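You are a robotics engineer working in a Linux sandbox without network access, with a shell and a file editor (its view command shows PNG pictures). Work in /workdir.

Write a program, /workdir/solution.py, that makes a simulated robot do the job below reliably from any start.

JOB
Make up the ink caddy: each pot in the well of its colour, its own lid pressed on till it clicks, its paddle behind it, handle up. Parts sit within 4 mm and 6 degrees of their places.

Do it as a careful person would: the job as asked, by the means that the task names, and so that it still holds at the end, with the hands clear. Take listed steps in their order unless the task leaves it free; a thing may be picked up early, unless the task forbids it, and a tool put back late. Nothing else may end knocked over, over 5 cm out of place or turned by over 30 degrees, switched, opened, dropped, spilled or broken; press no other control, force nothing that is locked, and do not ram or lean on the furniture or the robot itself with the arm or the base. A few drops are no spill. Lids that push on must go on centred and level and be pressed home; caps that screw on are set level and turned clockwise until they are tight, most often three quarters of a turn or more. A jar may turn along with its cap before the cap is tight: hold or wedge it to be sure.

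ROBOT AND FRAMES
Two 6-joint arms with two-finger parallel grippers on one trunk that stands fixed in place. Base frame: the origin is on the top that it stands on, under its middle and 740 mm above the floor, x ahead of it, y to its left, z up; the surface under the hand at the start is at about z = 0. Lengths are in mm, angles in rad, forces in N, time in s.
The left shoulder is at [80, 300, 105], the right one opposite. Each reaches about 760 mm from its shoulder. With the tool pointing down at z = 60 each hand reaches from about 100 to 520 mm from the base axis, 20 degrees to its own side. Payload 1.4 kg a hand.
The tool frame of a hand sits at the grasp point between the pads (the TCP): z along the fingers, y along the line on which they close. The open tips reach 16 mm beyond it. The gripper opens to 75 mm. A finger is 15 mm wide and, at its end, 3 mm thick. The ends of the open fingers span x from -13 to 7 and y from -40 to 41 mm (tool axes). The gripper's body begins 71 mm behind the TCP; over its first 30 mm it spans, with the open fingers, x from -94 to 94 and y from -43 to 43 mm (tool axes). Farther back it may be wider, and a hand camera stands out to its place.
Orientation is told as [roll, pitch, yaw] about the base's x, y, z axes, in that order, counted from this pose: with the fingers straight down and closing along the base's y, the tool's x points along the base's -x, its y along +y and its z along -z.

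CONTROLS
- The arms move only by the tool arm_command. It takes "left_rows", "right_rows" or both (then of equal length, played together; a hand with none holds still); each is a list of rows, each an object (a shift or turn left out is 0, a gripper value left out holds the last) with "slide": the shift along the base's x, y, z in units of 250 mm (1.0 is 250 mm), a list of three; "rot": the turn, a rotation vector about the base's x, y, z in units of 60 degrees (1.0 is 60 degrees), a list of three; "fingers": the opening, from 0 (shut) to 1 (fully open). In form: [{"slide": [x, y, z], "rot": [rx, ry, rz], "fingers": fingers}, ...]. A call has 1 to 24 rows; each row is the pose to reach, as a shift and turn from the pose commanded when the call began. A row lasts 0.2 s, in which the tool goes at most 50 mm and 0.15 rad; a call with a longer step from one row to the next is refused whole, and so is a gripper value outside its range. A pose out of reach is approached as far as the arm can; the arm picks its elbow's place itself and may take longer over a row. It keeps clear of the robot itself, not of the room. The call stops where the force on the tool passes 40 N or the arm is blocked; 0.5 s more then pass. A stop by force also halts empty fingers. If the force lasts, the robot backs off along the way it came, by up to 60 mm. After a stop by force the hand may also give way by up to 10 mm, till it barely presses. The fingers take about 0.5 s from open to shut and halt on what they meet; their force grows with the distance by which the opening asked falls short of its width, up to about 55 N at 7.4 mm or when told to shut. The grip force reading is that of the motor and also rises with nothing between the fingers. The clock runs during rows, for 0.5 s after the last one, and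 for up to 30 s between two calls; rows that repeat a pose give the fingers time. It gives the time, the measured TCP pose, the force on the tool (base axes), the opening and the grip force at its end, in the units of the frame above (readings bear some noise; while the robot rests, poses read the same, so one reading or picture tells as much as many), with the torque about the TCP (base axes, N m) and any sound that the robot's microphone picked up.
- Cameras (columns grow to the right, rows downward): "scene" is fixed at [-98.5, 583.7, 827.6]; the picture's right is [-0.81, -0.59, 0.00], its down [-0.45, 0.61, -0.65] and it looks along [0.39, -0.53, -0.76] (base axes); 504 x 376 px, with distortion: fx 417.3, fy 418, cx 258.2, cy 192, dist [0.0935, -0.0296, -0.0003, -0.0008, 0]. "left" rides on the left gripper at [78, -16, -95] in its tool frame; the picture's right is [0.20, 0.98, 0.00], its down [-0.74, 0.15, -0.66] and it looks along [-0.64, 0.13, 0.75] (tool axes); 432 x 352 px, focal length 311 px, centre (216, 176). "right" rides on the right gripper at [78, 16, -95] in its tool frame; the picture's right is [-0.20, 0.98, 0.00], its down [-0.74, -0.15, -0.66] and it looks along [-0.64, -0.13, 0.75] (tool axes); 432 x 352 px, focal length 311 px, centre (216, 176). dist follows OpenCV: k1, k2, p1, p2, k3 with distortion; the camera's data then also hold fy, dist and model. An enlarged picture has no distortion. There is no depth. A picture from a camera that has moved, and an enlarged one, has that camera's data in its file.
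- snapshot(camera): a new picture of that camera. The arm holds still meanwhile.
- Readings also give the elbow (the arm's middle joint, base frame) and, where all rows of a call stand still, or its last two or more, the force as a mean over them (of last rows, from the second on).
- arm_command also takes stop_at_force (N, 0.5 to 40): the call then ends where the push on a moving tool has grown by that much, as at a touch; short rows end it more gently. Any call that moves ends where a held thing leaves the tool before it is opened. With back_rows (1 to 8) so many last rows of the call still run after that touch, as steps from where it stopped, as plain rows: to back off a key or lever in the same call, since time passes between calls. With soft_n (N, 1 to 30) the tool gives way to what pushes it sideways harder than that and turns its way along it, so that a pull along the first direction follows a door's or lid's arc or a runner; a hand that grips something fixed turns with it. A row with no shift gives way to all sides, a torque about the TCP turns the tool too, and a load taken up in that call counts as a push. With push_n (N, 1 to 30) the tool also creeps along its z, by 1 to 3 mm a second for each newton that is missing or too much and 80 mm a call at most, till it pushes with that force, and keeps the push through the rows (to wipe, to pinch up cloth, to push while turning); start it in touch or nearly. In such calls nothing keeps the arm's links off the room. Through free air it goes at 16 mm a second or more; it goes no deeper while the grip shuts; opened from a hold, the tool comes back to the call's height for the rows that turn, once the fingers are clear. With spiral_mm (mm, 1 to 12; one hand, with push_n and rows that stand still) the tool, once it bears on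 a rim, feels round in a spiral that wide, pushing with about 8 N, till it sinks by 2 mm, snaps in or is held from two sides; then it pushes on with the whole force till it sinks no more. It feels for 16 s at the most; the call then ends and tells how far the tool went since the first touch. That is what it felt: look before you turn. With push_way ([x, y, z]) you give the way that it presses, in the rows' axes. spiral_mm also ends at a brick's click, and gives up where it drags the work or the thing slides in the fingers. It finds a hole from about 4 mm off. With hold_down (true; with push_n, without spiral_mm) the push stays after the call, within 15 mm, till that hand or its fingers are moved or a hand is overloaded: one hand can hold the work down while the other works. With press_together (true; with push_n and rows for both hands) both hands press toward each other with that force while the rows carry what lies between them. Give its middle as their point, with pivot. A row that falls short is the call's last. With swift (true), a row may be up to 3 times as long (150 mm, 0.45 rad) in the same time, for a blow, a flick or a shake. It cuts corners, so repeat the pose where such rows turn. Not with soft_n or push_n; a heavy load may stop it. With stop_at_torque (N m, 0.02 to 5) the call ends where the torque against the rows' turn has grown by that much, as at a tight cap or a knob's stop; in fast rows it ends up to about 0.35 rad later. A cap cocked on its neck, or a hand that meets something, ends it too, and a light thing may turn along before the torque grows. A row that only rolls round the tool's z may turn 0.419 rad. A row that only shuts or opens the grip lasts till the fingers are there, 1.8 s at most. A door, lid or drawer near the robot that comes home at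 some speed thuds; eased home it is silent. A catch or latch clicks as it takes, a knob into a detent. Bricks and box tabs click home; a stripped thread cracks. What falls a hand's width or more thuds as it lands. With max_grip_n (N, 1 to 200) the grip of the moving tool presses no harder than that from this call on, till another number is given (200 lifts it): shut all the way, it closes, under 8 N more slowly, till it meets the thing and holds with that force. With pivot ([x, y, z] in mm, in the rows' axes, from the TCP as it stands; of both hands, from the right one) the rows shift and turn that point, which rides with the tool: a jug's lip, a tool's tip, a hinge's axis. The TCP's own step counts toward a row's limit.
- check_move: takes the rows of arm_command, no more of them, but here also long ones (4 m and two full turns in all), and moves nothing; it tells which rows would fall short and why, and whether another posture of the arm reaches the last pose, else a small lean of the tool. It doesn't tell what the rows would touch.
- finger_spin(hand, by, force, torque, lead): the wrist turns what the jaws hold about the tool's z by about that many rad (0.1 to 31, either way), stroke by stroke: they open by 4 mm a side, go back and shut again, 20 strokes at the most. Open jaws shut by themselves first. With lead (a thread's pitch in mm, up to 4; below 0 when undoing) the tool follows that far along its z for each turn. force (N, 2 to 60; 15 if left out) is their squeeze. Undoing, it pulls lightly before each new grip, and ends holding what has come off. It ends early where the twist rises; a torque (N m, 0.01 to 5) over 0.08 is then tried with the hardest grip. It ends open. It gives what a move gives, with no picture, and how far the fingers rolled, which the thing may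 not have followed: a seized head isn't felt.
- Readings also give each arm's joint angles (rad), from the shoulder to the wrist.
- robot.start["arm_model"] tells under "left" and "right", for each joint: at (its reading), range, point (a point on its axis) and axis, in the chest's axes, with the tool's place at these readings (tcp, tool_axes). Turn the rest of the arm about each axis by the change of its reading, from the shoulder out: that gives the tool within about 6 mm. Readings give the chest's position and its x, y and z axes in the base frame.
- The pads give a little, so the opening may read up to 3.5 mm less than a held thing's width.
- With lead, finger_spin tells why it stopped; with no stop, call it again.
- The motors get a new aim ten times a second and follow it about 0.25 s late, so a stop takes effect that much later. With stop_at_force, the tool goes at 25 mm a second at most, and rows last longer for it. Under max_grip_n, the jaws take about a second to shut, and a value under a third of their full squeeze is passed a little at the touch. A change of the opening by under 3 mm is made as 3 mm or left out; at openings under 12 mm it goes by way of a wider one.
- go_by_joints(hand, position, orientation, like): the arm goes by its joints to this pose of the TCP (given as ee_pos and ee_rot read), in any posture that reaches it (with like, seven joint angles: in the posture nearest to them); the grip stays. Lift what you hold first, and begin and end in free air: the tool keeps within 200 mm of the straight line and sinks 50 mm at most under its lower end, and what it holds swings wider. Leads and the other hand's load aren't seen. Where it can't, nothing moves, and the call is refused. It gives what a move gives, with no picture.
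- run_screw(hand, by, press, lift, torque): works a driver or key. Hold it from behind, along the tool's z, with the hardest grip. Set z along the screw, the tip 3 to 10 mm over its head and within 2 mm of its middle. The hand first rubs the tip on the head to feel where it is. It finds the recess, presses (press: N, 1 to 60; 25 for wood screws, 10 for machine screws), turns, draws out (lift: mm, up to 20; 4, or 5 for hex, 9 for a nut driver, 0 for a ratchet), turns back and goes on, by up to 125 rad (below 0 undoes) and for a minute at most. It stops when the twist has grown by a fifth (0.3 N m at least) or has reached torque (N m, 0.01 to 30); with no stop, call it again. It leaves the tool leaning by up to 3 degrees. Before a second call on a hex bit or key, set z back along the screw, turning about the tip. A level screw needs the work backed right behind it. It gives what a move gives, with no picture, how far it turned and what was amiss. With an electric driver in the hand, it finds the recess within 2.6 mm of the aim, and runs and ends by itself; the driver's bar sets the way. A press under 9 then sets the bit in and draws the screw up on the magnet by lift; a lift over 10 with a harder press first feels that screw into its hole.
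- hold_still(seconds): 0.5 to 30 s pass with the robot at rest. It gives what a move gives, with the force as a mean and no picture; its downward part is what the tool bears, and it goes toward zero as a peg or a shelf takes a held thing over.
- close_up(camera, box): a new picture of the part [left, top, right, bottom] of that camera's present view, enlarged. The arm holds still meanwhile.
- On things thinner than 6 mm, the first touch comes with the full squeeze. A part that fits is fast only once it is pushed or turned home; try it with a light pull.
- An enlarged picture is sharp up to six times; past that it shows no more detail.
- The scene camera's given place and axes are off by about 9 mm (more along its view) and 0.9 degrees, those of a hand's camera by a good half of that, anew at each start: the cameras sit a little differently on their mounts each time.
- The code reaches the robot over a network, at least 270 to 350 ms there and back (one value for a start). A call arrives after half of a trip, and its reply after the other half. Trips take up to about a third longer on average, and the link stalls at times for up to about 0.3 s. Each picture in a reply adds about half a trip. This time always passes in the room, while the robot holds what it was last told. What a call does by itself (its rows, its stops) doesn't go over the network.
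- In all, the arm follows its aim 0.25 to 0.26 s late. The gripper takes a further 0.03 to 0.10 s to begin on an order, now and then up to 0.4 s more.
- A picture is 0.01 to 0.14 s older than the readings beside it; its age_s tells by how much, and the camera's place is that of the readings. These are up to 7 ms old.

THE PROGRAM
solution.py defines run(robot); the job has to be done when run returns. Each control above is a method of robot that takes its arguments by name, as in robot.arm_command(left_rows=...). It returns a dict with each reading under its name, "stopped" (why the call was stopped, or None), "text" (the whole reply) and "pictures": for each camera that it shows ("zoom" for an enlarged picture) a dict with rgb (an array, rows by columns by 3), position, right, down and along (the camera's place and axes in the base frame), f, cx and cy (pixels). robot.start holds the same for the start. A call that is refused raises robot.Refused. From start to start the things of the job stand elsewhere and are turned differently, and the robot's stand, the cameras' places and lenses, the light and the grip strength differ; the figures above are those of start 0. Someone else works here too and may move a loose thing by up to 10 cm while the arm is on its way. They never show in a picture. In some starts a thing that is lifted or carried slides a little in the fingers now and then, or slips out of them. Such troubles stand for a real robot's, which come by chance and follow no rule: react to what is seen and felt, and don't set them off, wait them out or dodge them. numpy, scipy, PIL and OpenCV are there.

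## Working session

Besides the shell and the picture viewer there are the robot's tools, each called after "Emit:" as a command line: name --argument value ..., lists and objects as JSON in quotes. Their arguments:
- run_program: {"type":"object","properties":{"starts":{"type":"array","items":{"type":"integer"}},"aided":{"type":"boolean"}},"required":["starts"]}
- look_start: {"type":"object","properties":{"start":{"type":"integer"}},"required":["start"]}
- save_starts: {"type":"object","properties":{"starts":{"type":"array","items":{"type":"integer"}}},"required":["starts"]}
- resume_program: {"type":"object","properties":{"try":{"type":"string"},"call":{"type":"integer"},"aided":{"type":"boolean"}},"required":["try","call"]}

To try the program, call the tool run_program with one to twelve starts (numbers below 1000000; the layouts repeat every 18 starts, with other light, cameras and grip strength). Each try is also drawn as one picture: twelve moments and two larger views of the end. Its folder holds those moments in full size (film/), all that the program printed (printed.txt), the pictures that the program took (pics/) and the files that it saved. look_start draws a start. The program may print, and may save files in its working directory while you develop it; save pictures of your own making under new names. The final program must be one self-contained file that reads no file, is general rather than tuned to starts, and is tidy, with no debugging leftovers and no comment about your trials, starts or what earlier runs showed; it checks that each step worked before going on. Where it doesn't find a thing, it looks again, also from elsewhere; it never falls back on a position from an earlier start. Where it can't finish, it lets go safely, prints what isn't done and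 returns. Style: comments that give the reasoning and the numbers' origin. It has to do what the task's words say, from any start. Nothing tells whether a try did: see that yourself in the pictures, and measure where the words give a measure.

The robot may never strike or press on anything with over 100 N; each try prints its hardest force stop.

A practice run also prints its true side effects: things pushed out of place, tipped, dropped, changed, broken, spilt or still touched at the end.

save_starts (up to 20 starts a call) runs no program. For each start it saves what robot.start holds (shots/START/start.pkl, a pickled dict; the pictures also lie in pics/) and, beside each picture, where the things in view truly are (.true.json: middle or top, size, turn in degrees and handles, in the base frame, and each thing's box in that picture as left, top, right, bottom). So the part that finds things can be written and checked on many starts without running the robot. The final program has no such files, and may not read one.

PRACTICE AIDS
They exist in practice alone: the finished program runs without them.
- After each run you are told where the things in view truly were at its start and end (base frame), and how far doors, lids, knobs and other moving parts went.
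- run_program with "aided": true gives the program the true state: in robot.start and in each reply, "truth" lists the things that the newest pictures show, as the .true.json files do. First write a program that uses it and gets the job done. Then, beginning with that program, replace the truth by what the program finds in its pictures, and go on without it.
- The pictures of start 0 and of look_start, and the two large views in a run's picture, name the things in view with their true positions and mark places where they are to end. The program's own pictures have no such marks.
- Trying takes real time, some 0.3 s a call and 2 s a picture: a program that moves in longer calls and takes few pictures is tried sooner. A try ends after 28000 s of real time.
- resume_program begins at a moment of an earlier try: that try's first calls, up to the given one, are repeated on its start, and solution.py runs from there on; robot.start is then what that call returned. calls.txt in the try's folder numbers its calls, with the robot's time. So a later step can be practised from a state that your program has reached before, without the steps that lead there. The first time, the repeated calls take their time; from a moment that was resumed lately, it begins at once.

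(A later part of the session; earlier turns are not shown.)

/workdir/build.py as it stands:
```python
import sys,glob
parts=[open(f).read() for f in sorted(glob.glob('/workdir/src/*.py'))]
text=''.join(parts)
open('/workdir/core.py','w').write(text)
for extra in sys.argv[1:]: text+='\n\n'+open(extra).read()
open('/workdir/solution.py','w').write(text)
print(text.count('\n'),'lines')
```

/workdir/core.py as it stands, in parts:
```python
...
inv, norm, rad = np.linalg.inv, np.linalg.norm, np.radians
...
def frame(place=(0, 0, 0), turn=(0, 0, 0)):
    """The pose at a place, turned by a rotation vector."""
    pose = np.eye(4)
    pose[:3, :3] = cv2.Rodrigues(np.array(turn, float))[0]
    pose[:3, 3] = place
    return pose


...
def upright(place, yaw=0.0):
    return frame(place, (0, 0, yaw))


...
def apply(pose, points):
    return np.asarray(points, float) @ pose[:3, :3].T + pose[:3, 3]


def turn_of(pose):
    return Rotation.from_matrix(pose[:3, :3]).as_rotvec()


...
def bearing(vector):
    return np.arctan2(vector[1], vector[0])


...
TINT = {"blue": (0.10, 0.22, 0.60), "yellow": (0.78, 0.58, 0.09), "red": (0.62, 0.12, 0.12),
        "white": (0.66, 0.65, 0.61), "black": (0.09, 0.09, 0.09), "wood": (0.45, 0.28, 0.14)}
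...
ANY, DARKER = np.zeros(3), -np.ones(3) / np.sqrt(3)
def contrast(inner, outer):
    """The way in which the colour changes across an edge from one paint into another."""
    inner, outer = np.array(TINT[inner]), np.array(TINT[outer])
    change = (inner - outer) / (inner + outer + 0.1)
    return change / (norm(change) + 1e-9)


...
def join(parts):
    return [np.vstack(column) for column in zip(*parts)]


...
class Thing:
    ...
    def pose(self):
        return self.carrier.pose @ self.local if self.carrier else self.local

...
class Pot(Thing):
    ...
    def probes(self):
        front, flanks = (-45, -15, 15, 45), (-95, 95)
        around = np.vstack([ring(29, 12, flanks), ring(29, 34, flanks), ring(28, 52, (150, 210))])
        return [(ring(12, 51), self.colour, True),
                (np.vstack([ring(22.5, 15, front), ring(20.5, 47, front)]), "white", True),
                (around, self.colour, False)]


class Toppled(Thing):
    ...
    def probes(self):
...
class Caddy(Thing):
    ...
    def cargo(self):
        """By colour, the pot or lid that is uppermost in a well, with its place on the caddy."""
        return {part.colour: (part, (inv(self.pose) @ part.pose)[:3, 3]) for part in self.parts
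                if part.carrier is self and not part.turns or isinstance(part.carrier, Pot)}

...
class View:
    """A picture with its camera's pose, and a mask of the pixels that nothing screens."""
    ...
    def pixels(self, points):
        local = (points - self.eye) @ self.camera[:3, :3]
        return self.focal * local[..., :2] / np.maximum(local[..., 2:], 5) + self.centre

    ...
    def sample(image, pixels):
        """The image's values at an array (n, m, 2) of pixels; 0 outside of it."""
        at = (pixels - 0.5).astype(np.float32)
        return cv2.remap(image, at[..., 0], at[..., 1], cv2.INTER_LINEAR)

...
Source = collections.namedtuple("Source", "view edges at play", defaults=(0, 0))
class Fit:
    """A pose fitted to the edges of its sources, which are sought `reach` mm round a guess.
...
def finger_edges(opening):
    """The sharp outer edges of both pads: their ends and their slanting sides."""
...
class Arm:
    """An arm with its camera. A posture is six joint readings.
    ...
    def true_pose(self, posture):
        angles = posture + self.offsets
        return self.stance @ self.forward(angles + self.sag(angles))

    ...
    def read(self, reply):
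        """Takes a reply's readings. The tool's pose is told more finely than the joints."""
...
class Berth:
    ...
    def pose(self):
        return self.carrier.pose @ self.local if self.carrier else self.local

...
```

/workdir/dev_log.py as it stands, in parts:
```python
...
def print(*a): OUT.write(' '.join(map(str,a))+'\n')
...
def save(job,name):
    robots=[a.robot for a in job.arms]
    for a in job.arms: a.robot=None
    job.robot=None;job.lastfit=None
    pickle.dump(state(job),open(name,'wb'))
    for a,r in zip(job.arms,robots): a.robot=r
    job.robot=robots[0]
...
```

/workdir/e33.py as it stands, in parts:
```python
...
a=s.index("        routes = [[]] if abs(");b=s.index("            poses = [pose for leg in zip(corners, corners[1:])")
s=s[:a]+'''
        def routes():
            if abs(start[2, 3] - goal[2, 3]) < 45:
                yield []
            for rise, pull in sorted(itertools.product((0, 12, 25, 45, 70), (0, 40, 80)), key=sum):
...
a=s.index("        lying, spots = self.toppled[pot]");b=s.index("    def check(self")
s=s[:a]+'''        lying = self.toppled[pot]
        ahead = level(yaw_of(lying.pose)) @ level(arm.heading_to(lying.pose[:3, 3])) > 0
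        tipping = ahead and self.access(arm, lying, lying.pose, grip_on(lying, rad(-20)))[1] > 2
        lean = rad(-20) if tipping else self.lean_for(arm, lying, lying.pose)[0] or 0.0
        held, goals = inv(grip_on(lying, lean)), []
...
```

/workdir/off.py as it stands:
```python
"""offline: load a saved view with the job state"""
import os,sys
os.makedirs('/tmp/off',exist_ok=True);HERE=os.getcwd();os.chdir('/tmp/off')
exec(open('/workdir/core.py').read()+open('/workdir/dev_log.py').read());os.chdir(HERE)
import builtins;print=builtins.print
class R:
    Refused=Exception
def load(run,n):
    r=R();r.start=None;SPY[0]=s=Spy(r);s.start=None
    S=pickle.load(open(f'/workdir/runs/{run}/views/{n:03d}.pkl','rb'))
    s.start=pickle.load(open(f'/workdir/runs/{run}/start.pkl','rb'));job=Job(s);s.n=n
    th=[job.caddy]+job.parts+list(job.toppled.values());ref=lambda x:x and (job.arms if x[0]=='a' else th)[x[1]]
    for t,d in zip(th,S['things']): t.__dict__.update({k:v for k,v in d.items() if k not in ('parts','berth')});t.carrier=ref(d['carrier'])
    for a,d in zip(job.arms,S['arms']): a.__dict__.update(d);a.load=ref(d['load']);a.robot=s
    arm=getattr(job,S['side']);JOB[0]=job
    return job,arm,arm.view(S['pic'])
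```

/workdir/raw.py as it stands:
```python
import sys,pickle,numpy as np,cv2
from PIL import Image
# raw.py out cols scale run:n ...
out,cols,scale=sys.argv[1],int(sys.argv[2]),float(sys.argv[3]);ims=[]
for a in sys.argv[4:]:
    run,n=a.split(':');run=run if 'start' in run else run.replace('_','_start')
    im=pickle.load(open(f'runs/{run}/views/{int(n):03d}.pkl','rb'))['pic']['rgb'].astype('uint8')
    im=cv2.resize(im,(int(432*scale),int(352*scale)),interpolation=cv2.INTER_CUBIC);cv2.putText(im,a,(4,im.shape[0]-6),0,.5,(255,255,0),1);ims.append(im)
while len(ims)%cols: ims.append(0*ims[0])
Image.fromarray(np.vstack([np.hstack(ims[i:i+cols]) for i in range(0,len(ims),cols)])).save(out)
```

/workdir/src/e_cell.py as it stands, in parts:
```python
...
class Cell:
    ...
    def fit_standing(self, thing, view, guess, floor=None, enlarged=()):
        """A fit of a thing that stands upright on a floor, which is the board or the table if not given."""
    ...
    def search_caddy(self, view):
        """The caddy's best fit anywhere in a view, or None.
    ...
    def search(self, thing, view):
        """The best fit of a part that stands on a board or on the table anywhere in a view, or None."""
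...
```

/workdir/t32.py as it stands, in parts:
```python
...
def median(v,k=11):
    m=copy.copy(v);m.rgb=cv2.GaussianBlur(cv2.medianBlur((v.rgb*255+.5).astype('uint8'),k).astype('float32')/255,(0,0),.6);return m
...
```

View /workdir/pics/m.png

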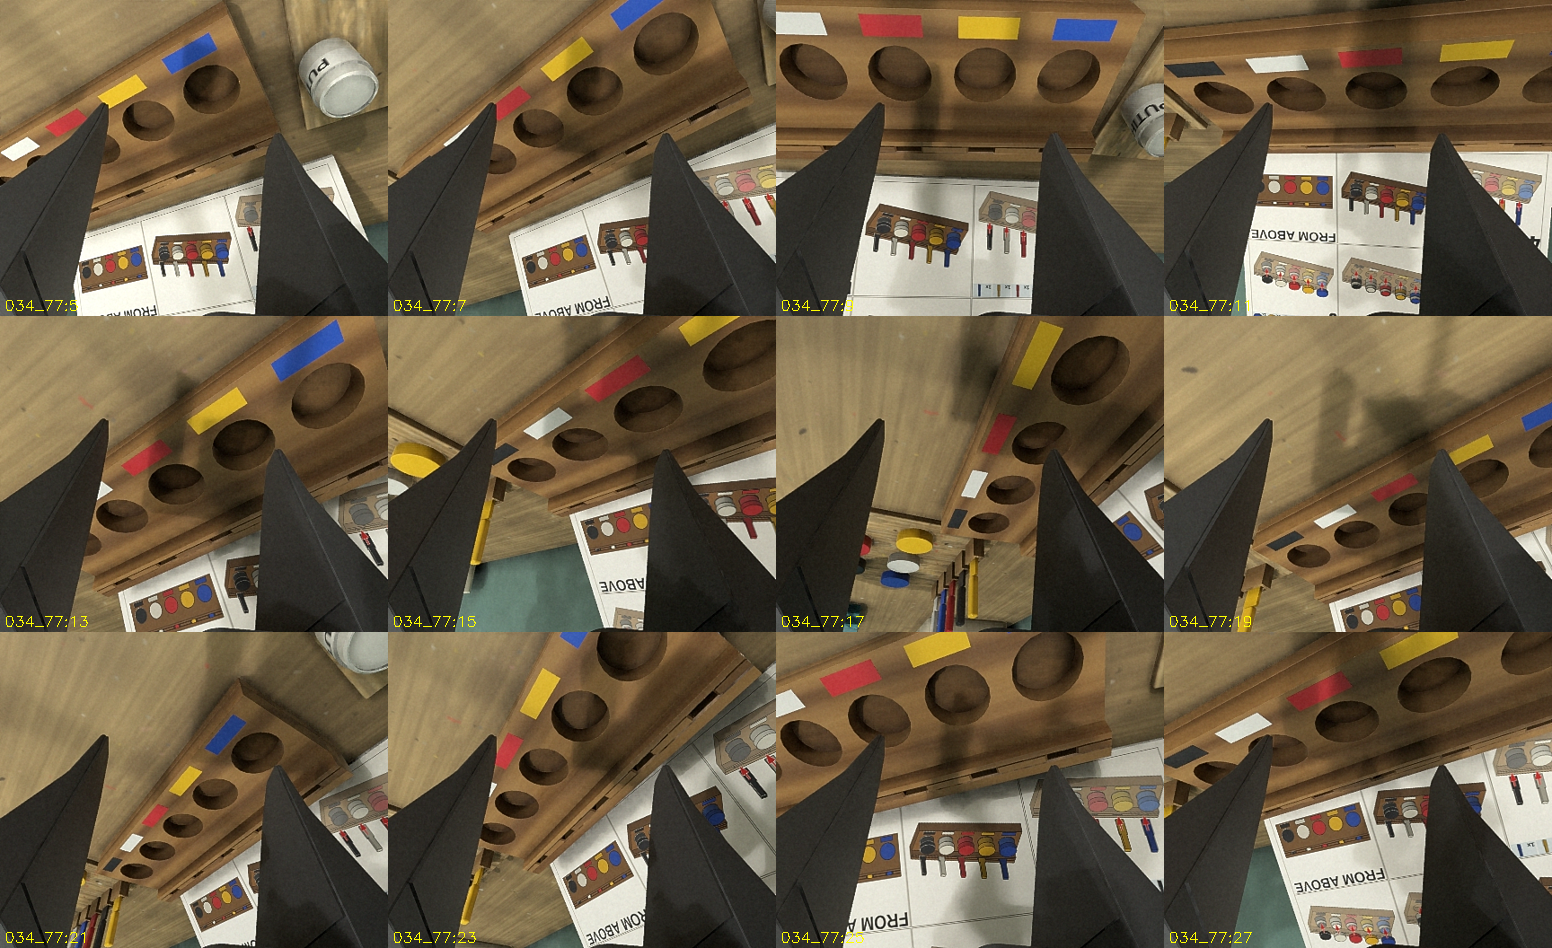

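```bash
cd /workdir; python3 build.py; cat > t54.py <<'E'
from off import *
import glob
def fing(run,side,verbose=False):
    ns=sorted(int(f[-7:-4]) for f in glob.glob(f'runs/{run}/views/*.pkl'))
    pics=[]
    for n in ns:
        S=pickle.load(open(f'runs/{run}/views/{n:03d}.pkl','rb'))
        if S['side']==side: pics.append((n,S['pic']))
        if len(pics)>=8: break
    job,arm,view=load(run,pics[0][0])
    edges=finger_edges(arm.width)
    sources=[Source(View(p,arm.mount),lambda eye:edges) for n,p in pics[1:8:2]]
    fits=[Fit(sources,frame(g),[8,8,8]+[0.005]*3) for g in itertools.product((-7,0,7),repeat=3)]
    fits.sort(key=lambda f:-f.count)
    for f in fits[:6 if verbose else 1]: print(run,side,f.count,round(f.share,2),f.pose[:3,3],np.degrees(turn_of(f.pose)),arm.width)
    return arm,fits[0],sources,edges
if __name__=='__main__':
    arm,f,sources,edges=fing('034_start77','left',True)
    ims=[]
    for s in sources[:2]:
        v=s.view;im=cv2.resize((255*v.rgb**.6).astype('uint8'),None,fx=3,fy=3,interpolation=cv2.INTER_CUBIC)
        for u in v.pixels(apply(f.pose,edges[0]))*3: cv2.circle(im,tuple(u.astype(int)),2,(0,255,0),-1)
        ims.append(im[250:800,150:1150])
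    Image.fromarray(np.vstack(ims)).save('pics/m.png')
E
OMP_NUM_THREADS=1 python3 t54.py
```

```text
1657 lines
034_start77 left 139 0.83 [ 4.8 -1.7 -6.7] [-0.2 -0.  -0. ] 74.9
034_start77 left 138 0.82 [ 4.8 -1.7 -6.7] [-0.2 -0.  -0. ] 74.9
034_start77 left 138 0.82 [ 4.8 -1.7 -6.7] [-0.2 -0.  -0. ] 74.9
034_start77 left 138 0.82 [ 4.8 -1.7 -6.7] [-0.2 -0.   0. ] 74.9
034_start77 left 136 0.81 [ 4.8 -1.7 -6.7] [-0.2 -0.  -0. ] 74.9
034_start77 left 98 0.58 [  2.4  -1.6 -10. ] [-0.3 -0.1  0.3] 74.9
```

View /workdir/pics/m.png

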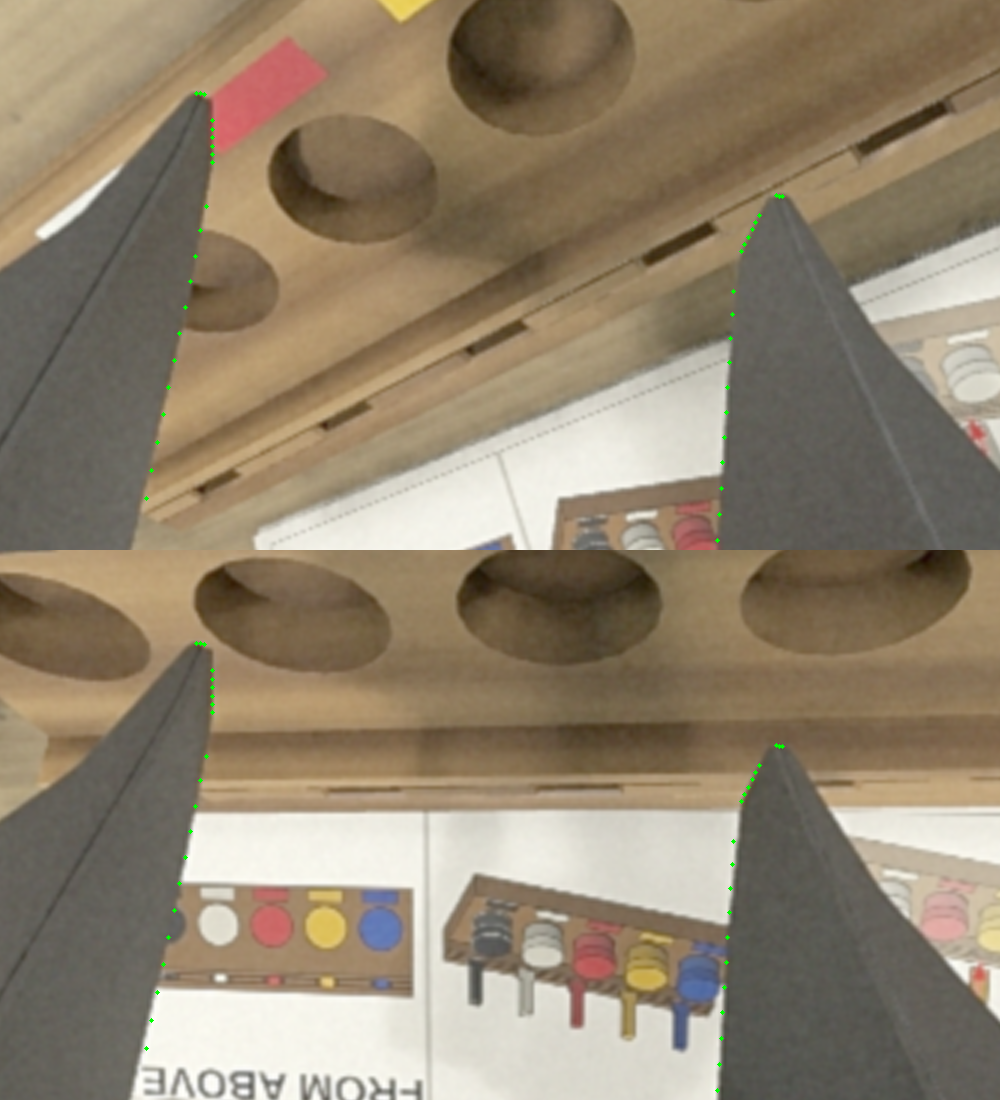

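```bash
cd /workdir; cat > t54.py <<'E'
from off import *
import glob,re
TINT['finger']=(0.2,0.2,0.2)
def shots(run,side):
    ns=sorted(int(f[-7:-4]) for f in glob.glob(f'runs/{run}/views/*.pkl'))
    m=re.search(rf'calib {side}.*# (\d+)',open(f'runs/{run}/log.txt').read())
    end=int(m.group(1)) if m else 26
    return [n for n in ns if n<=end][-7:]
for d in sorted(glob.glob('runs/03[34]_*')):
  run=d[5:]
  for side in ('left','right'):
    if run=='034_start77' and side=='right': continue
    ns=shots(run,side)
    job,arm,view=load(run,ns[0]);mount=Arm(job.left.robot,side).mount
    pics=[pickle.load(open(f'runs/{run}/views/{n:03d}.pkl','rb'))['pic'] for n in ns]
    out=[]
    for ch in (DARKER,contrast('finger','wood')):
        edges=finger_edges(arm.width);edges[3][:]=ch
        sources=[Source(View(p,mount),lambda eye:edges) for p in pics[::2]]
        fits=[Fit(sources,frame(g),[8,8,8]+[0.005]*3) for g in itertools.product((-7,0,7),repeat=3)]
        f=max(fits,key=lambda f:f.count);same=sum(norm((g.pose-f.pose)[:3,3])<1 for g in fits)
        out.append(f'{f.share:.2f} {f.pose[:3,3]} n{same}')
    print(run[4:],side[0],' | '.join(out))
E
OMP_NUM_THREADS=1 python3 t54.py
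```

```text
start55 l 0.79 [-1.7 -1.7  6. ] n4 | 0.79 [-1.7 -1.7  6. ] n6
start55 r 0.80 [-8.1 -4.1  3.2] n5 | 0.85 [-8.1 -4.1  3.2] n6
start56 l 0.74 [ 1.3 -2.9  0.8] n3 | 0.81 [ 1.3 -2.9  0.8] n7
start56 r 0.82 [ 0.6 -0.7 15.4] n3 | 0.89 [ 0.6 -0.7 15.4] n7
start57 l 0.81 [-4.  -5.9  0.8] n5 | 0.85 [-4.  -5.9  0.8] n7
start57 r 0.76 [-7.8  0.8 11.9] n3 | 0.74 [-7.8  0.8 11.8] n3
start58 l 0.79 [-0.3  0.2 -1.3] n5 | 0.80 [-0.3  0.2 -1.3] n7
start58 r 0.73 [-10.9   1.1   0.6] n2 | 0.75 [-10.9   1.1   0.6] n3
start62 l 0.85 [-6.4  2.2  0.2] n5 | 0.86 [-6.4  2.2  0.2] n5
start62 r 0.78 [ 0.8 -3.2 -4. ] n4 | 0.79 [ 0.8 -3.2 -4.1] n5
start63 l 0.70 [-6.   3.   4.9] n5 | 0.71 [-6.   3.   4.9] n6
start63 r 0.74 [ 5.4 -0.8 -6.5] n4 | 0.74 [ 5.4 -0.8 -6.6] n5
start66 l 0.72 [-3.5  7.1  1.9] n5 | 0.73 [-3.4  7.1  1.8] n8
start66 r 0.77 [-2.2  2.8 -1.1] n5 | 0.76 [-2.2  2.8 -1. ] n10
start67 l 0.84 [-1.5  1.3  4.8] n8 | 0.86 [-1.5  1.3  4.8] n8
start67 r 0.86 [ 9.7  1.3 -4.2] n4 | 0.86 [ 9.7  1.3 -4.2] n5
start68 l 0.73 [  2.    3.  -11.1] n1 | 0.75 [  2.    3.  -11.1] n1
start68 r 0.86 [ 8.2 -3.9 -6.5] n5 | 0.85 [ 8.2 -3.9 -6.5] n5
start70 l 0.88 [-0.1 -0.5  3.3] n8 | 0.88 [-0.1 -0.5  3.3] n9
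start70 r 0.80 [1.8 1.7 5.7] n5 | 0.80 [1.8 1.7 5.6] n8
start55 l 0.77 [-1.7 -1.7  6. ] n4 | 0.77 [-1.7 -1.7  6. ] n5
start55 r 0.82 [-8.1 -4.1  3.2] n4 | 0.84 [-8.1 -4.1  3.2] n5
start62 l 0.81 [-6.4  2.2  0.2] n5 | 0.80 [-6.4  2.2  0.2] n6
start62 r 0.78 [ 0.7 -3.2 -4. ] n5 | 0.80 [ 1.  -3.2 -4. ] n6
start72 l 0.83 [ 1.8 -5.1 -2.1] n5 | 0.86 [ 1.8 -5.2 -2.1] n6
start72 r 0.78 [-7.   0.1  8.4] n3 | 0.83 [-7.   0.1  8.5] n5
start77 l 0.85 [ 4.8 -1.7 -6.6] n5 | 0.88 [ 4.7 -1.7 -6.7] n7
start78 l 0.80 [-4.3  3.3  3.2] n6 | 0.83 [-4.3  3.3  3.3] n8
start78 r 0.74 [ 2.4 -4.4 -1.6] n6 | 0.76 [ 2.4 -4.4 -1.7] n8
start79 l 0.84 [-5.5 -1.1 -2.2] n5 | 0.88 [-5.5 -1.1 -2.2] n5
start79 r 0.85 [-0.5  1.9 -1.2] n8 | 0.89 [-0.5  1.9 -1.2] n8
start82 l 0.81 [-0.8 -4.3 -5. ] n5 | 0.83 [-0.9 -4.3 -5. ] n5Traceback (most recent call last):
  File "/workdir/t54.py", line 14, in <module>
    job,arm,view=load(run,ns[0]);mount=Arm(job.left.robot,side).mount
                 ~~~~^^^^^^^^^^^
  File "/workdir/off.py", line 10, in load
    S=pickle.load(open(f'/workdir/runs/{run}/views/{n:03d}.pkl','rb'))
                  ~~~~^^^^^^^^^^^^^^^^^^^^^^^^^^^^^^^^^^^^^^^^^^^^^^^
FileNotFoundError: [Errno 2] No such file or directory: '/workdir/runs/034_start82/views/037.pkl'
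```

```bash
cd /workdir; cut -c1-110 runs/034_start77/calls.txt | head -60; ls runs/034_start77/ov; diff <(sed -n '/def find_fingers/,/def calibrate/p' runs/034_start77/solution.py) <(sed -n '/def find_fingers/,/def calibrate/p' core.py)
```

```text
1 1.3 s arm_command
2 2.7 s arm_command
3 5.8 s arm_command
4 8.8 s arm_command
5 9.2 s snapshot
6 12.7 s arm_command
7 13.0 s snapshot
8 16.2 s arm_command
9 16.5 s snapshot
10 18.9 s arm_command
11 19.2 s snapshot
12 22.2 s arm_command
13 22.6 s snapshot
14 24.8 s arm_command
15 25.1 s snapshot
16 27.9 s arm_command
17 28.2 s snapshot
18 31.5 s arm_command
19 31.8 s snapshot
20 44.7 s arm_command
21 45.0 s snapshot
22 49.0 s arm_command
23 49.3 s snapshot
24 52.5 s arm_command
25 52.9 s snapshot
26 55.3 s arm_command
27 55.6 s snapshot
28 58.6 s arm_command
29 59.0 s snapshot
30 61.0 s arm_command
31 61.3 s snapshot
32 64.1 s arm_command
33 64.4 s snapshot
34 67.7 s arm_command
35 68.0 s snapshot
36 71.3 s arm_command
37 71.7 s snapshot
38 75.5 s arm_command
39 75.8 s snapshot
40 79.0 s arm_command
41 79.4 s snapshot
42 81.8 s arm_command
43 82.1 s snapshot
44 85.1 s arm_command
45 85.5 s snapshot
46 87.5 s arm_command
47 87.8 s snapshot
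48 90.6 s arm_command
49 90.9 s snapshot
50 94.1 s arm_command
51 94.5 s snapshot
52 100.3 s arm_command
005.jpg
019.jpg
021.jpg
037.jpg
```

```bash
cd /workdir; cat > t54.py <<'E'
from off import *
import glob,re
TINT['finger']=(0.2,0.2,0.2)
def shots(run,side):
    ns=sorted(int(os.path.basename(f)[:-4]) for f in glob.glob(f'runs/{run}/views/*.pkl'))
    m=re.search(rf'calib {side}.*# (\d+)',open(f'runs/{run}/log.txt').read())
    end=int(m.group(1)) if m else 26
    return [n for n in ns if n<=end][-7:]
tot=[]
for d in sorted(glob.glob('runs/03[34]_*')):
  run=d[5:]
  for side in ('left','right'):
    if run=='034_start77' and side=='right': continue
    ns=shots(run,side)
    job,arm,view=load(run,ns[0]);mount=Arm(job.left.robot,side).mount
    pics=[pickle.load(open(f'runs/{run}/views/{n:03d}.pkl','rb'))['pic'] for n in ns]
    out=[]
    edges=finger_edges(arm.width);edges[3][:]=contrast('finger','wood')
    sources=[Source(View(p,mount),lambda eye:edges) for p in pics[::2]]
    for reach in (4,8,14):
        fits=[Fit(sources,frame(g),[8,8,8]+[0.005]*3,reach) for g in itertools.product((-7,0,7),repeat=3)]
        f=max(fits,key=lambda f:f.count);same=sum(norm((g.pose-f.pose)[:3,3])<1 for g in fits)
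        out.append((f.share,same,*f.pose[:3,3]))
    tot.append(out)
    if np.ptp(np.array(out)[:,2:],axis=0).max()>.3: print(run,side,np.array(out))
tot=np.array(tot);print((tot[:,:,0]*100).min(0),(tot[:,:,0]*100).mean(0),tot[:,:,1].min(0),tot[:,:,1].mean(0))
E
time OMP_NUM_THREADS=1 python3 t54.py; python3 raw.py pics/m.png 4 0.9 $(ls runs/034_start82/views | sed 's/.pkl//' | sort -n | awk '$1>50 && $1<90{printf "034_82:%d ",$1}' | cut -d' ' -f1-16); grep -n "hunt\|calib" runs/034_start82/log.txt | head -5 | cut -c1-420
```

```text
[71.4 71.4 71.4] [81.9 82.3 82.3] [ 1.  7. 17.] [ 6.  14.9 25. ]
1:calib left [0.6 0.7 0.3 0.3 0.6 0.8 1.1] [ 0.  -0.5 -0.5 -3.2  0.8 -0.1] [ 78.8 -12.2 -89.3] z 0.4 [357.2 -38.3   0. ] tilt [0. 0.] yaw -97.4 # 19
2:hunt # 27 missing [] ['blue pot [420.1 299.8   7.6] 9', 'yellow pot [309.  362.4   9.4] 9', 'red pot [402.9 381.2   8.5] 9', 'white pot [393.1 228.5   8. ] 9', 'black pot [294.8 273.9   8.3] 9']
3:calib right [0.8 0.9 0.4 0.4 0.6 0.6 1.2] [ 0.  -0.4 -0.5 -1.   0.5  2.4] [ 82.7  20.7 -93.1] z 0.4 [348.5 -41.7   0. ] tilt [0. 0.] yaw -97.5 # 44
5:hunt # 209 missing ['white paddle', 'white lid'] ['blue paddle [ 403.9 -418.5    8.1] 9', 'yellow paddle [ 392.6 -280.8    7.2] 9', 'red paddle [ 399.6 -373.4    7.7] 9', 'black paddle [ 394.7 -327.4    7.9] 9', 'blue lid [ 341.1 -467.4    7.1] 9', 'yellow lid [ 325.  -286.7    8.9] 9', 'red lid [ 237.7 -345.     8.3] 9', 'black lid [ 244.3 -431.8    7.2] 9']
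16:hunt # 233 missing [] ['black pot [150.7   3.3   1.1] 0']
real	1m16.398s
user	1m15.882s
sys	0m0.123s
```

View /workdir/pics/m.png

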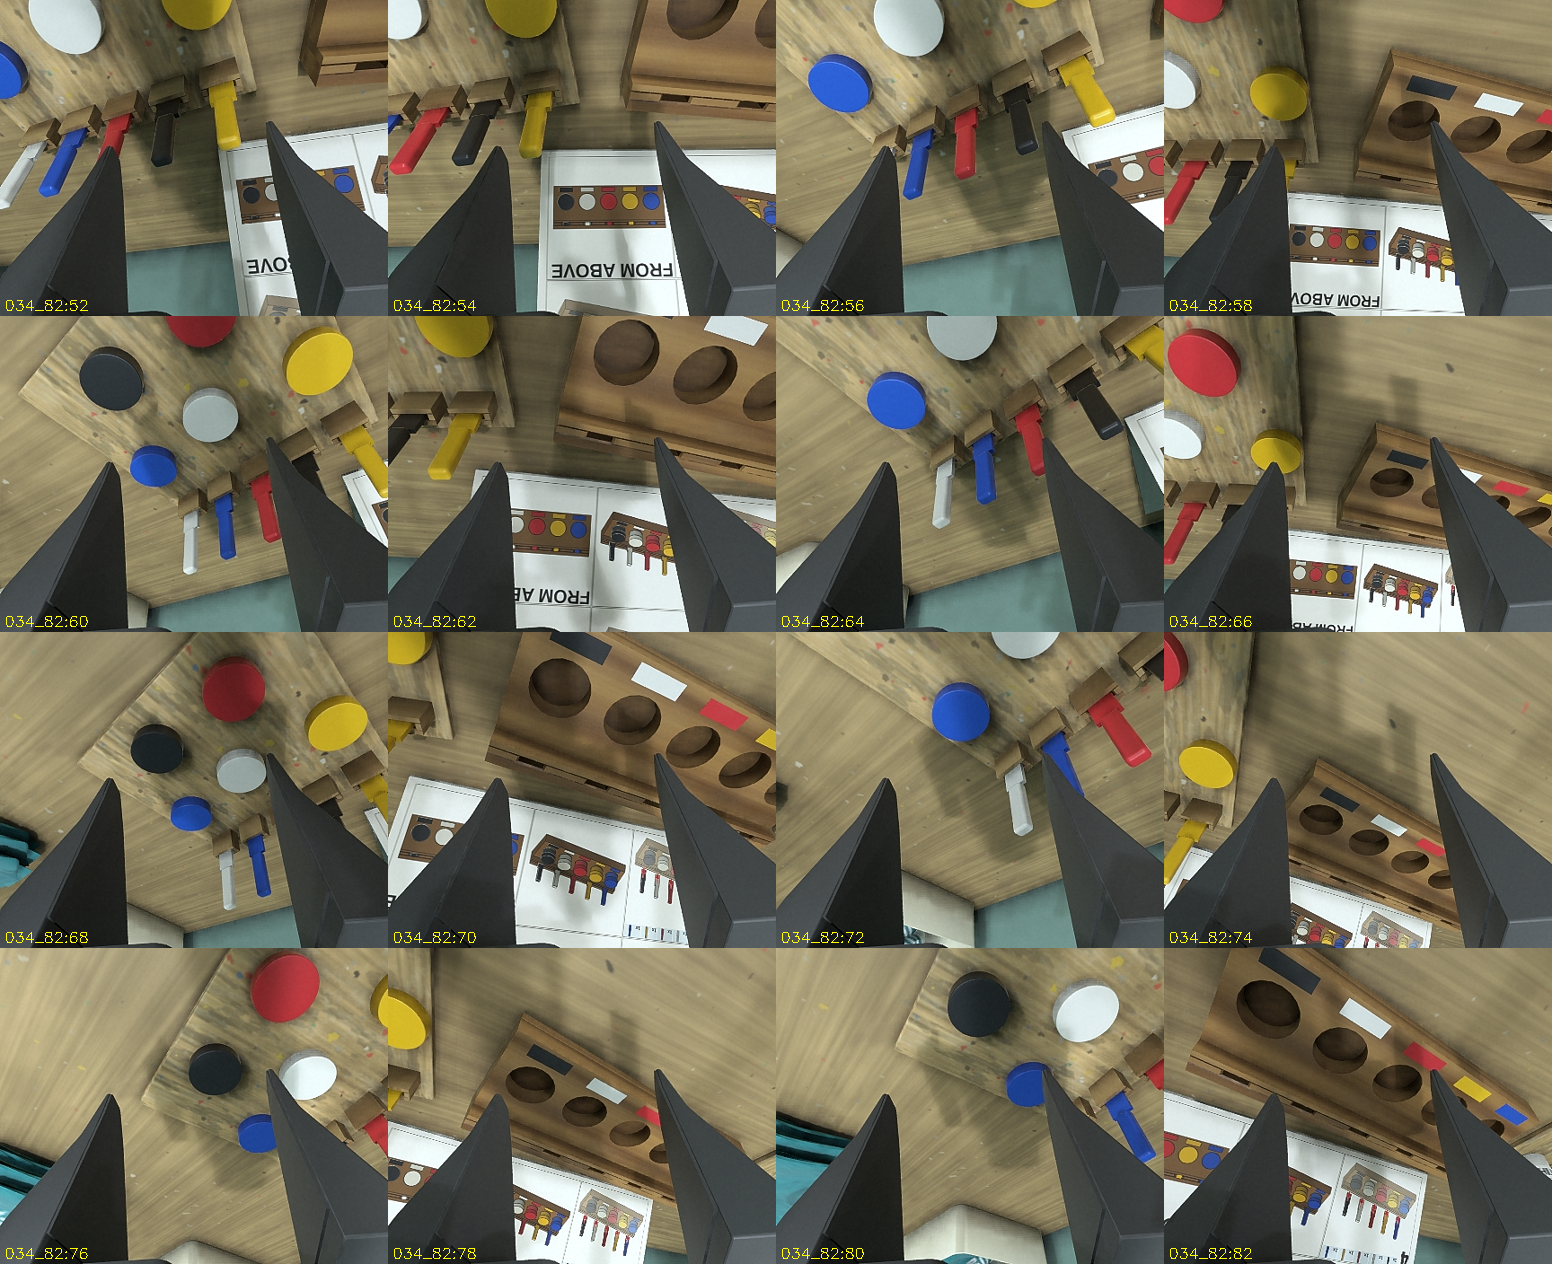

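```bash
cd /workdir; cat > t55.py <<'E'
from off import *
import glob,re
np.set_printoptions(precision=2)
def ratios(c): c=np.log(np.array(c)+0.03);return np.array([c[0]-c[2],c[0]-c[1]])
for d in sorted(glob.glob('runs/03[34]_*')):
  run=d[5:]
  if run in('034_start77','033_start55','033_start62'): continue
  ns=sorted(int(os.path.basename(f)[:-4]) for f in glob.glob(f'runs/{run}/views/*.pkl'))
  L=open(f'runs/{run}/log.txt').read()
  for side in ('left','right'):
    end=int(re.search(rf'calib {side}.*# (\d+)',L).group(1))
    lab,fin,us,bri=[],[],[],[]
    for n in [n for n in ns if n<=end][-7:]:
        job,arm,view=load(run,n)
        fit=job.search_caddy(view) if False else None
        job2,arm2,_=load(run,min(m for m in ns if m>end));a=getattr(job2,side)
        S=pickle.load(open(f'runs/{run}/views/{n:03d}.pkl','rb'))
        if side=='right':
            # stance tied afterwards, caddy too
            pass
        v=a.view(S['pic'],a.true_pose(arm.posture))
        spots=job2.caddy.probes()[3][0] if not job2.caddy.cargo() else None
        px=v.pixels(apply(job2.caddy.pose,spots))[None]
        ok=v.sample(v.open,px)[0]>0.99
        if ok.sum()>=4: c=np.median(v.sample(v.rgb,px)[0][ok],0);lab.append(ratios(c));bri.append(c[1])
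        f=v.sample(v.rgb,v.pixels(apply(a.true_pose(arm.posture),[(x,s*38,z) for s in(-1,1) for x,z in((-5,0),(-10,-10),(-15,-20),(-20,-30))]))[None])[0]
        fin.append(np.log(np.median(f,0))@np.array([[1,1],[0,-1],[-1,0]]))
    # usual in first hunts
    for n in [n for n in ns if n>end][:4]:
        job,arm,view=load(run,n)
        if arm.side==side: us.append(ratios(np.median(view.rgb[view.open>0],0)))
    print(run[9:],side[0],'label',np.median(lab,0),np.std(lab,0),len(lab),np.round(max(bri),2),'finger',np.median(fin,0),np.std(fin,0),'usual',np.median(us,0))
E
time OMP_NUM_THREADS=1 python3 t55.py
```

```text
56 l label [0.1  0.03] [0.04 0.01] 6 1.0 finger [0.32 0.11] [0.09 0.03] usual [0.52 0.17]
56 r label [-0.01 -0.04] [0.01 0.01] 5 0.97 finger [0.16 0.02] [0.03 0.01] usual [0.5  0.15]
57 l label [-0.   -0.01] [0. 0.] 7 0.99 finger [0.13 0.06] [0.08 0.03] usual [0.39 0.13]
57 r label [-0.03 -0.04] [0.01 0.02] 4 1.0 finger [0.07 0.01] [0.03 0.02] usual [0.39 0.11]
58 l label [0.11 0.03] [0.01 0.  ] 4 0.7 finger [0.23 0.1 ] [0.06 0.03] usual [0.5  0.17]
58 r label [0.14 0.03] [0. 0.] 7 0.79 finger [0.27 0.1 ] [0.04 0.02] usual [0.53 0.18]
63 l label [0.11 0.03] [0.01 0.  ] 6 0.95 finger [0.26 0.11] [0.08 0.03] usual [0.53 0.17]
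63 r label [0.08 0.  ] [0.01 0.  ] 5 0.82 finger [0.21 0.06] [0.03 0.01] usual [0.47 0.17]
66 l label [0.04 0.01] [0. 0.] 5 0.97 finger [0.23 0.1 ] [0.07 0.03] usual [0.45 0.15]
66 r label [-0.03 -0.04] [0.01 0.01] 5 0.93 finger [0.1  0.02] [0.03 0.02] usual [0.39 0.12]
67 l label [-0.03 -0.05] [0.01 0.03] 6 1.0 finger [0.12 0.  ] [0.07 0.03] usual [0.4  0.09]
67 r label [-0.   -0.05] [0.01 0.01] 4 0.87 finger [0.16 0.04] [0.05 0.02] usual [0.41 0.09]
68 l label [ 0.01 -0.03] [0. 0.] 5 0.9 finger [0.14 0.01] [0.02 0.01] usual [0.44 0.12]
68 r label [0.11 0.  ] [0.01 0.01] 3 0.9 finger [0.27 0.1 ] [0.04 0.01] usual [0.48 0.15]
70 l label [0.04 0.  ] [0. 0.] 6 0.84 finger [0.17 0.07] [0.08 0.03] usual [0.47 0.16]
70 r label [0.04 0.  ] [0.01 0.  ] 4 0.99 finger [0.18 0.07] [0.06 0.02] usual [0.49 0.18]
55 l label [0.12 0.02] [0.02 0.01] 6 1.0 finger [0.32 0.1 ] [0.07 0.03] usual [0.57 0.17]
55 r label [0.1 0. ] [0.01 0.  ] 4 0.87 finger [0.24 0.08] [0.06 0.02] usual [0.52 0.17]
62 l label [0.06 0.01] [0.02 0.01] 7 0.92 finger [0.3  0.12] [0.07 0.03] usual [0.53 0.17]
62 r label [ 0. -0.] [0.08 0.01] 5 1.0 finger [0.27 0.1 ] [0.03 0.01] usual [0.56 0.18]
72 l label [ 0. -0.] [0.01 0.  ] 6 1.0 finger [0.13 0.05] [0.07 0.03] usual [0.41 0.12]
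72 r label [-0.   -0.02] [0.   0.02] 4 1.0 finger [0.12 0.05] [0.04 0.01] usual [0.41 0.13]
78 l label [ 0.03 -0.01] [0.01 0.  ] 6 0.98 finger [0.22 0.07] [0.08 0.03] usual [0.44 0.13]
78 r label [0.13 0.03] [0.01 0.01] 5 0.95 finger [0.28 0.11] [0.05 0.01] usual [0.53 0.19]
79 l label [0.04 0.01] [0.   0.01] 7 0.87 finger [0.2  0.09] [0.06 0.03] usual [0.41 0.14]
79 r label [ 0.04 -0.01] [0.   0.01] 4 0.9 finger [0.19 0.06] [0.04 0.02] usual [0.45 0.17]
82 l label [-0.04 -0.03] [0.   0.01] 6 0.96 finger [0.05 0.01] [0.06 0.03] usual [0.32 0.07]
82 r label [-0.07 -0.08] [0.   0.01] 5 0.89 finger [ 0.02 -0.02] [0.04 0.01] usual [0.37 0.11]
83 l label [ 0.06 -0.01] [0. 0.] 6 0.89 finger [0.19 0.05] [0.03 0.02] usual [0.49 0.15]
83 r label [0.07 0.  ] [0.01 0.01] 4 0.98 finger [0.22 0.08] [0.05 0.01] usual [0.52 0.18]
87 l label [ 0.06 -0.01] [0. 0.] 6 0.94 finger [0.19 0.03] [0.06 0.03] usual [0.45 0.12]
87 r label [ 0.04 -0.03] [0.   0.01] 5 0.84 finger [0.15 0.02] [0.02 0.01] usual [0.47 0.14]
89 l label [ 0.02 -0.01] [0.01 0.  ] 6 1.0 finger [0.15 0.04] [0.07 0.03] usual [0.42 0.13]
89 r label [ 0.   -0.02] [0.01 0.01] 5 0.87 finger [0.13 0.03] [0.04 0.02] usual [0.4  0.12]
real	0m4.145s
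user	0m3.844s
sys	0m0.216s
```

```bash
cd /workdir; cat > t56.py <<'E'
from off import *
import glob,re
np.set_printoptions(precision=2)
def views_of(run): return sorted(int(os.path.basename(f)[:-4]) for f in glob.glob(f'runs/{run}/views/*.pkl'))
def cast(run,side):
    ns=views_of(run);L=open(f'runs/{run}/log.txt').read()
    end=int(re.search(rf'calib {side}.*# (\d+)',L).group(1));lab=[]
    job2,arm2,_=load(run,min(m for m in ns if m>end));a=getattr(job2,side)
    for n in [n for n in ns if n<=end][-7:]:
        S=pickle.load(open(f'runs/{run}/views/{n:03d}.pkl','rb'));post=S['arms'][side=='right']['posture']
        v=a.view(S['pic'],a.true_pose(post));px=v.pixels(apply(job2.caddy.pose,job2.caddy.probes()[3][0]))[None]
        c=v.sample(v.rgb,px)[0];lab+=list(c[(v.sample(v.open,px)[0]>0.99)&(c.max(1)<0.96)])
    lab=np.array(lab)
    return (np.median(lab/lab[:,1:2],0) if len(lab) else np.ones(3)),len(lab)
if __name__=='__main__':
  D=collections.defaultdict(list)
  for d in sorted(glob.glob('runs/03[34]_*')):
    run=d[5:]
    if run in('034_start77','033_start55','033_start62'): continue
    C={s:cast(run,s) for s in('left','right')};print(run[9:],C['left'],C['right'])
    for n in views_of(run):
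        job,arm,view=load(run,n)
        rgb=view.rgb/C[arm.side][0].astype('f');usual=np.median(rgb[view.open>0,1])
        for t in (job.pots[3],job.lids[3],job.paddles[3]):
            if t.local is None or t.carrier in job.arms or norm(t.pose[:3,3]-view.eye)>300: continue
            fit=job.fit_standing(t,view,t.pose,t.floor)
            if fit.share<.7 or fit.visible<.7 or fit.count<30: continue
            P=upright(fit.pose[:3,3],bearing(view.eye-fit.pose[:3,3]))
            for pts,col,present in t.probes():
                px=view.pixels(apply(P,pts[pts[:,2]>t.sunk]))[None];ok=view.sample(view.open,px)[0]>.99
                c=np.log(view.sample(rgb,px)[0][ok]+.03);raw=np.log(view.sample(view.rgb,px)[0][ok]+.03)
                D[type(t).__name__,bool(t.carrier),present]+=list(np.c_[c[:,0]-c[:,2],raw[:,0]-raw[:,2],c[:,1]-np.log(usual+.03)])
  for k,v in sorted(D.items()):
    v=np.array(v);print(k,len(v),*[np.percentile(v[:,i],[2,10,25,50,75,90,98]) for i in range(3)])
E
time OMP_NUM_THREADS=1 python3 t56.py
```

```text
56 (array([1.03, 1.  , 0.91], dtype=float32), 24) (array([0.96, 1.  , 0.96], dtype=float32), 24)
57 (array([0.99, 1.  , 0.99], dtype=float32), 34) (array([0.95, 1.  , 0.97], dtype=float32), 12)
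58 (array([1.03, 1.  , 0.91], dtype=float32), 28) (array([1.03, 1.  , 0.89], dtype=float32), 40)
63 (array([1.03, 1.  , 0.92], dtype=float32), 33) (array([1.  , 1.  , 0.93], dtype=float32), 31)
66 (array([1.01, 1.  , 0.97], dtype=float32), 20) (array([0.96, 1.  , 1.  ], dtype=float32), 30)
67 (array([0.94, 1.  , 0.96], dtype=float32), 8) (array([0.95, 1.  , 0.96], dtype=float32), 26)
68 (array([0.97, 1.  , 0.96], dtype=float32), 27) (array([1.01, 1.  , 0.9 ], dtype=float32), 21)
70 (array([1.  , 1.  , 0.96], dtype=float32), 36) (array([1.  , 1.  , 0.95], dtype=float32), 10)
55 (array([1.02, 1.  , 0.89], dtype=float32), 12) (array([1.  , 1.  , 0.91], dtype=float32), 28)
62 (array([1.01, 1.  , 0.95], dtype=float32), 42) (array([1.03, 1.  , 0.87], dtype=float32), 10)
72 (array([0.98, 1.  , 0.96], dtype=float32), 8) (array([0.96, 1.  , 0.96], dtype=float32), 10)
78 (array([0.99, 1.  , 0.96], dtype=float32), 30) (array([1.03, 1.  , 0.9 ], dtype=float32), 27)
79 (array([1.  , 1.  , 0.96], dtype=float32), 42) (array([1.  , 1.  , 0.96], dtype=float32), 29)
82 (array([0.96, 1.  , 1.01], dtype=float32), 30) (array([0.92, 1.  , 0.99], dtype=float32), 31)
83 (array([0.99, 1.  , 0.93], dtype=float32), 36) (array([1.01, 1.  , 0.92], dtype=float32), 20)
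87 (array([0.99, 1.  , 0.93], dtype=float32), 36) (array([0.97, 1.  , 0.93], dtype=float32), 31)
89 (array([0.98, 1.  , 0.97], dtype=float32), 15) (array([0.97, 1.  , 0.97], dtype=float32), 30)
('Lid', False, False) 1007 [0.34 0.38 0.42 0.45 0.47 0.49 0.55] [0.33 0.39 0.43 0.48 0.55 0.59 0.64] [-0.86 -0.66 -0.43 -0.17  0.1   0.28  0.45]
('Lid', False, True) 1270 [-0.06 -0.04 -0.02 -0.01  0.    0.01  0.02] [-0.07 -0.04 -0.02  0.03  0.09  0.12  0.15] [-0.12 -0.02  0.07  0.23  0.4   0.6   0.73]
('Lid', True, False) 1432 [0.02 0.07 0.44 0.6  0.67 0.79 1.05] [0.05 0.16 0.49 0.64 0.74 0.85 1.09] [-1.61 -1.34 -1.05 -0.58 -0.18  0.05  0.42]
('Lid', True, True) 1959 [-0.16 -0.02 -0.01 -0.    0.01  0.02  0.03] [-0.03 -0.02  0.    0.05  0.1   0.14  0.15] [0.21 0.31 0.44 0.66 0.78 0.82 0.86]
('Paddle', False, False) 1276 [0.37 0.41 0.42 0.44 0.45 0.46 0.47] [0.37 0.4  0.43 0.48 0.53 0.56 0.6 ] [-0.66 -0.45 -0.27  0.03  0.1   0.15  0.2 ]
('Paddle', False, True) 1998 [-0.04  0.    0.03  0.05  0.07  0.09  0.13] [-0.    0.02  0.04  0.08  0.14  0.19  0.23] [0.06 0.2  0.37 0.46 0.58 0.67 0.75]
('Paddle', True, False) 781 [-0.02  0.02  0.05  0.42  0.51  0.62  0.68] [-0.    0.04  0.14  0.42  0.59  0.69  0.79] [-1.01 -0.62 -0.35 -0.09  0.31  0.6   0.77]
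('Paddle', True, True) 1148 [-0.05  0.    0.02  0.03  0.04  0.06  0.09] [-0.01  0.01  0.05  0.11  0.15  0.18  0.2 ] [0.   0.21 0.41 0.56 0.67 0.73 0.82]
('Pot', False, False) 207 [0.34 0.39 0.42 0.43 0.45 0.47 0.52] [0.34 0.37 0.42 0.47 0.5  0.56 0.6 ] [-0.64 -0.52 -0.35 -0.1   0.16  0.28  0.39]
('Pot', False, True) 557 [-0.02 -0.    0.    0.04  0.08  0.13  0.19] [-0.07 -0.02  0.03  0.07  0.13  0.19  0.25] [-0.24  0.09  0.28  0.42  0.56  0.62  0.67]
('Pot', True, False) 49 [0.52 0.57 0.62 0.64 0.67 0.7  0.77] [0.46 0.53 0.58 0.63 0.69 0.75 0.77] [-1.82 -1.62 -0.82 -0.65 -0.4  -0.13  0.03]
('Pot', True, True) 152 [-0.01 -0.    0.    0.01  0.03  0.06  0.1 ] [-0.07 -0.06 -0.05  0.04  0.07  0.12  0.17] [-0.04  0.23  0.31  0.41  0.52  0.63  0.76]
real	1m41.707s
user	1m35.603s
sys	0m3.159s
```

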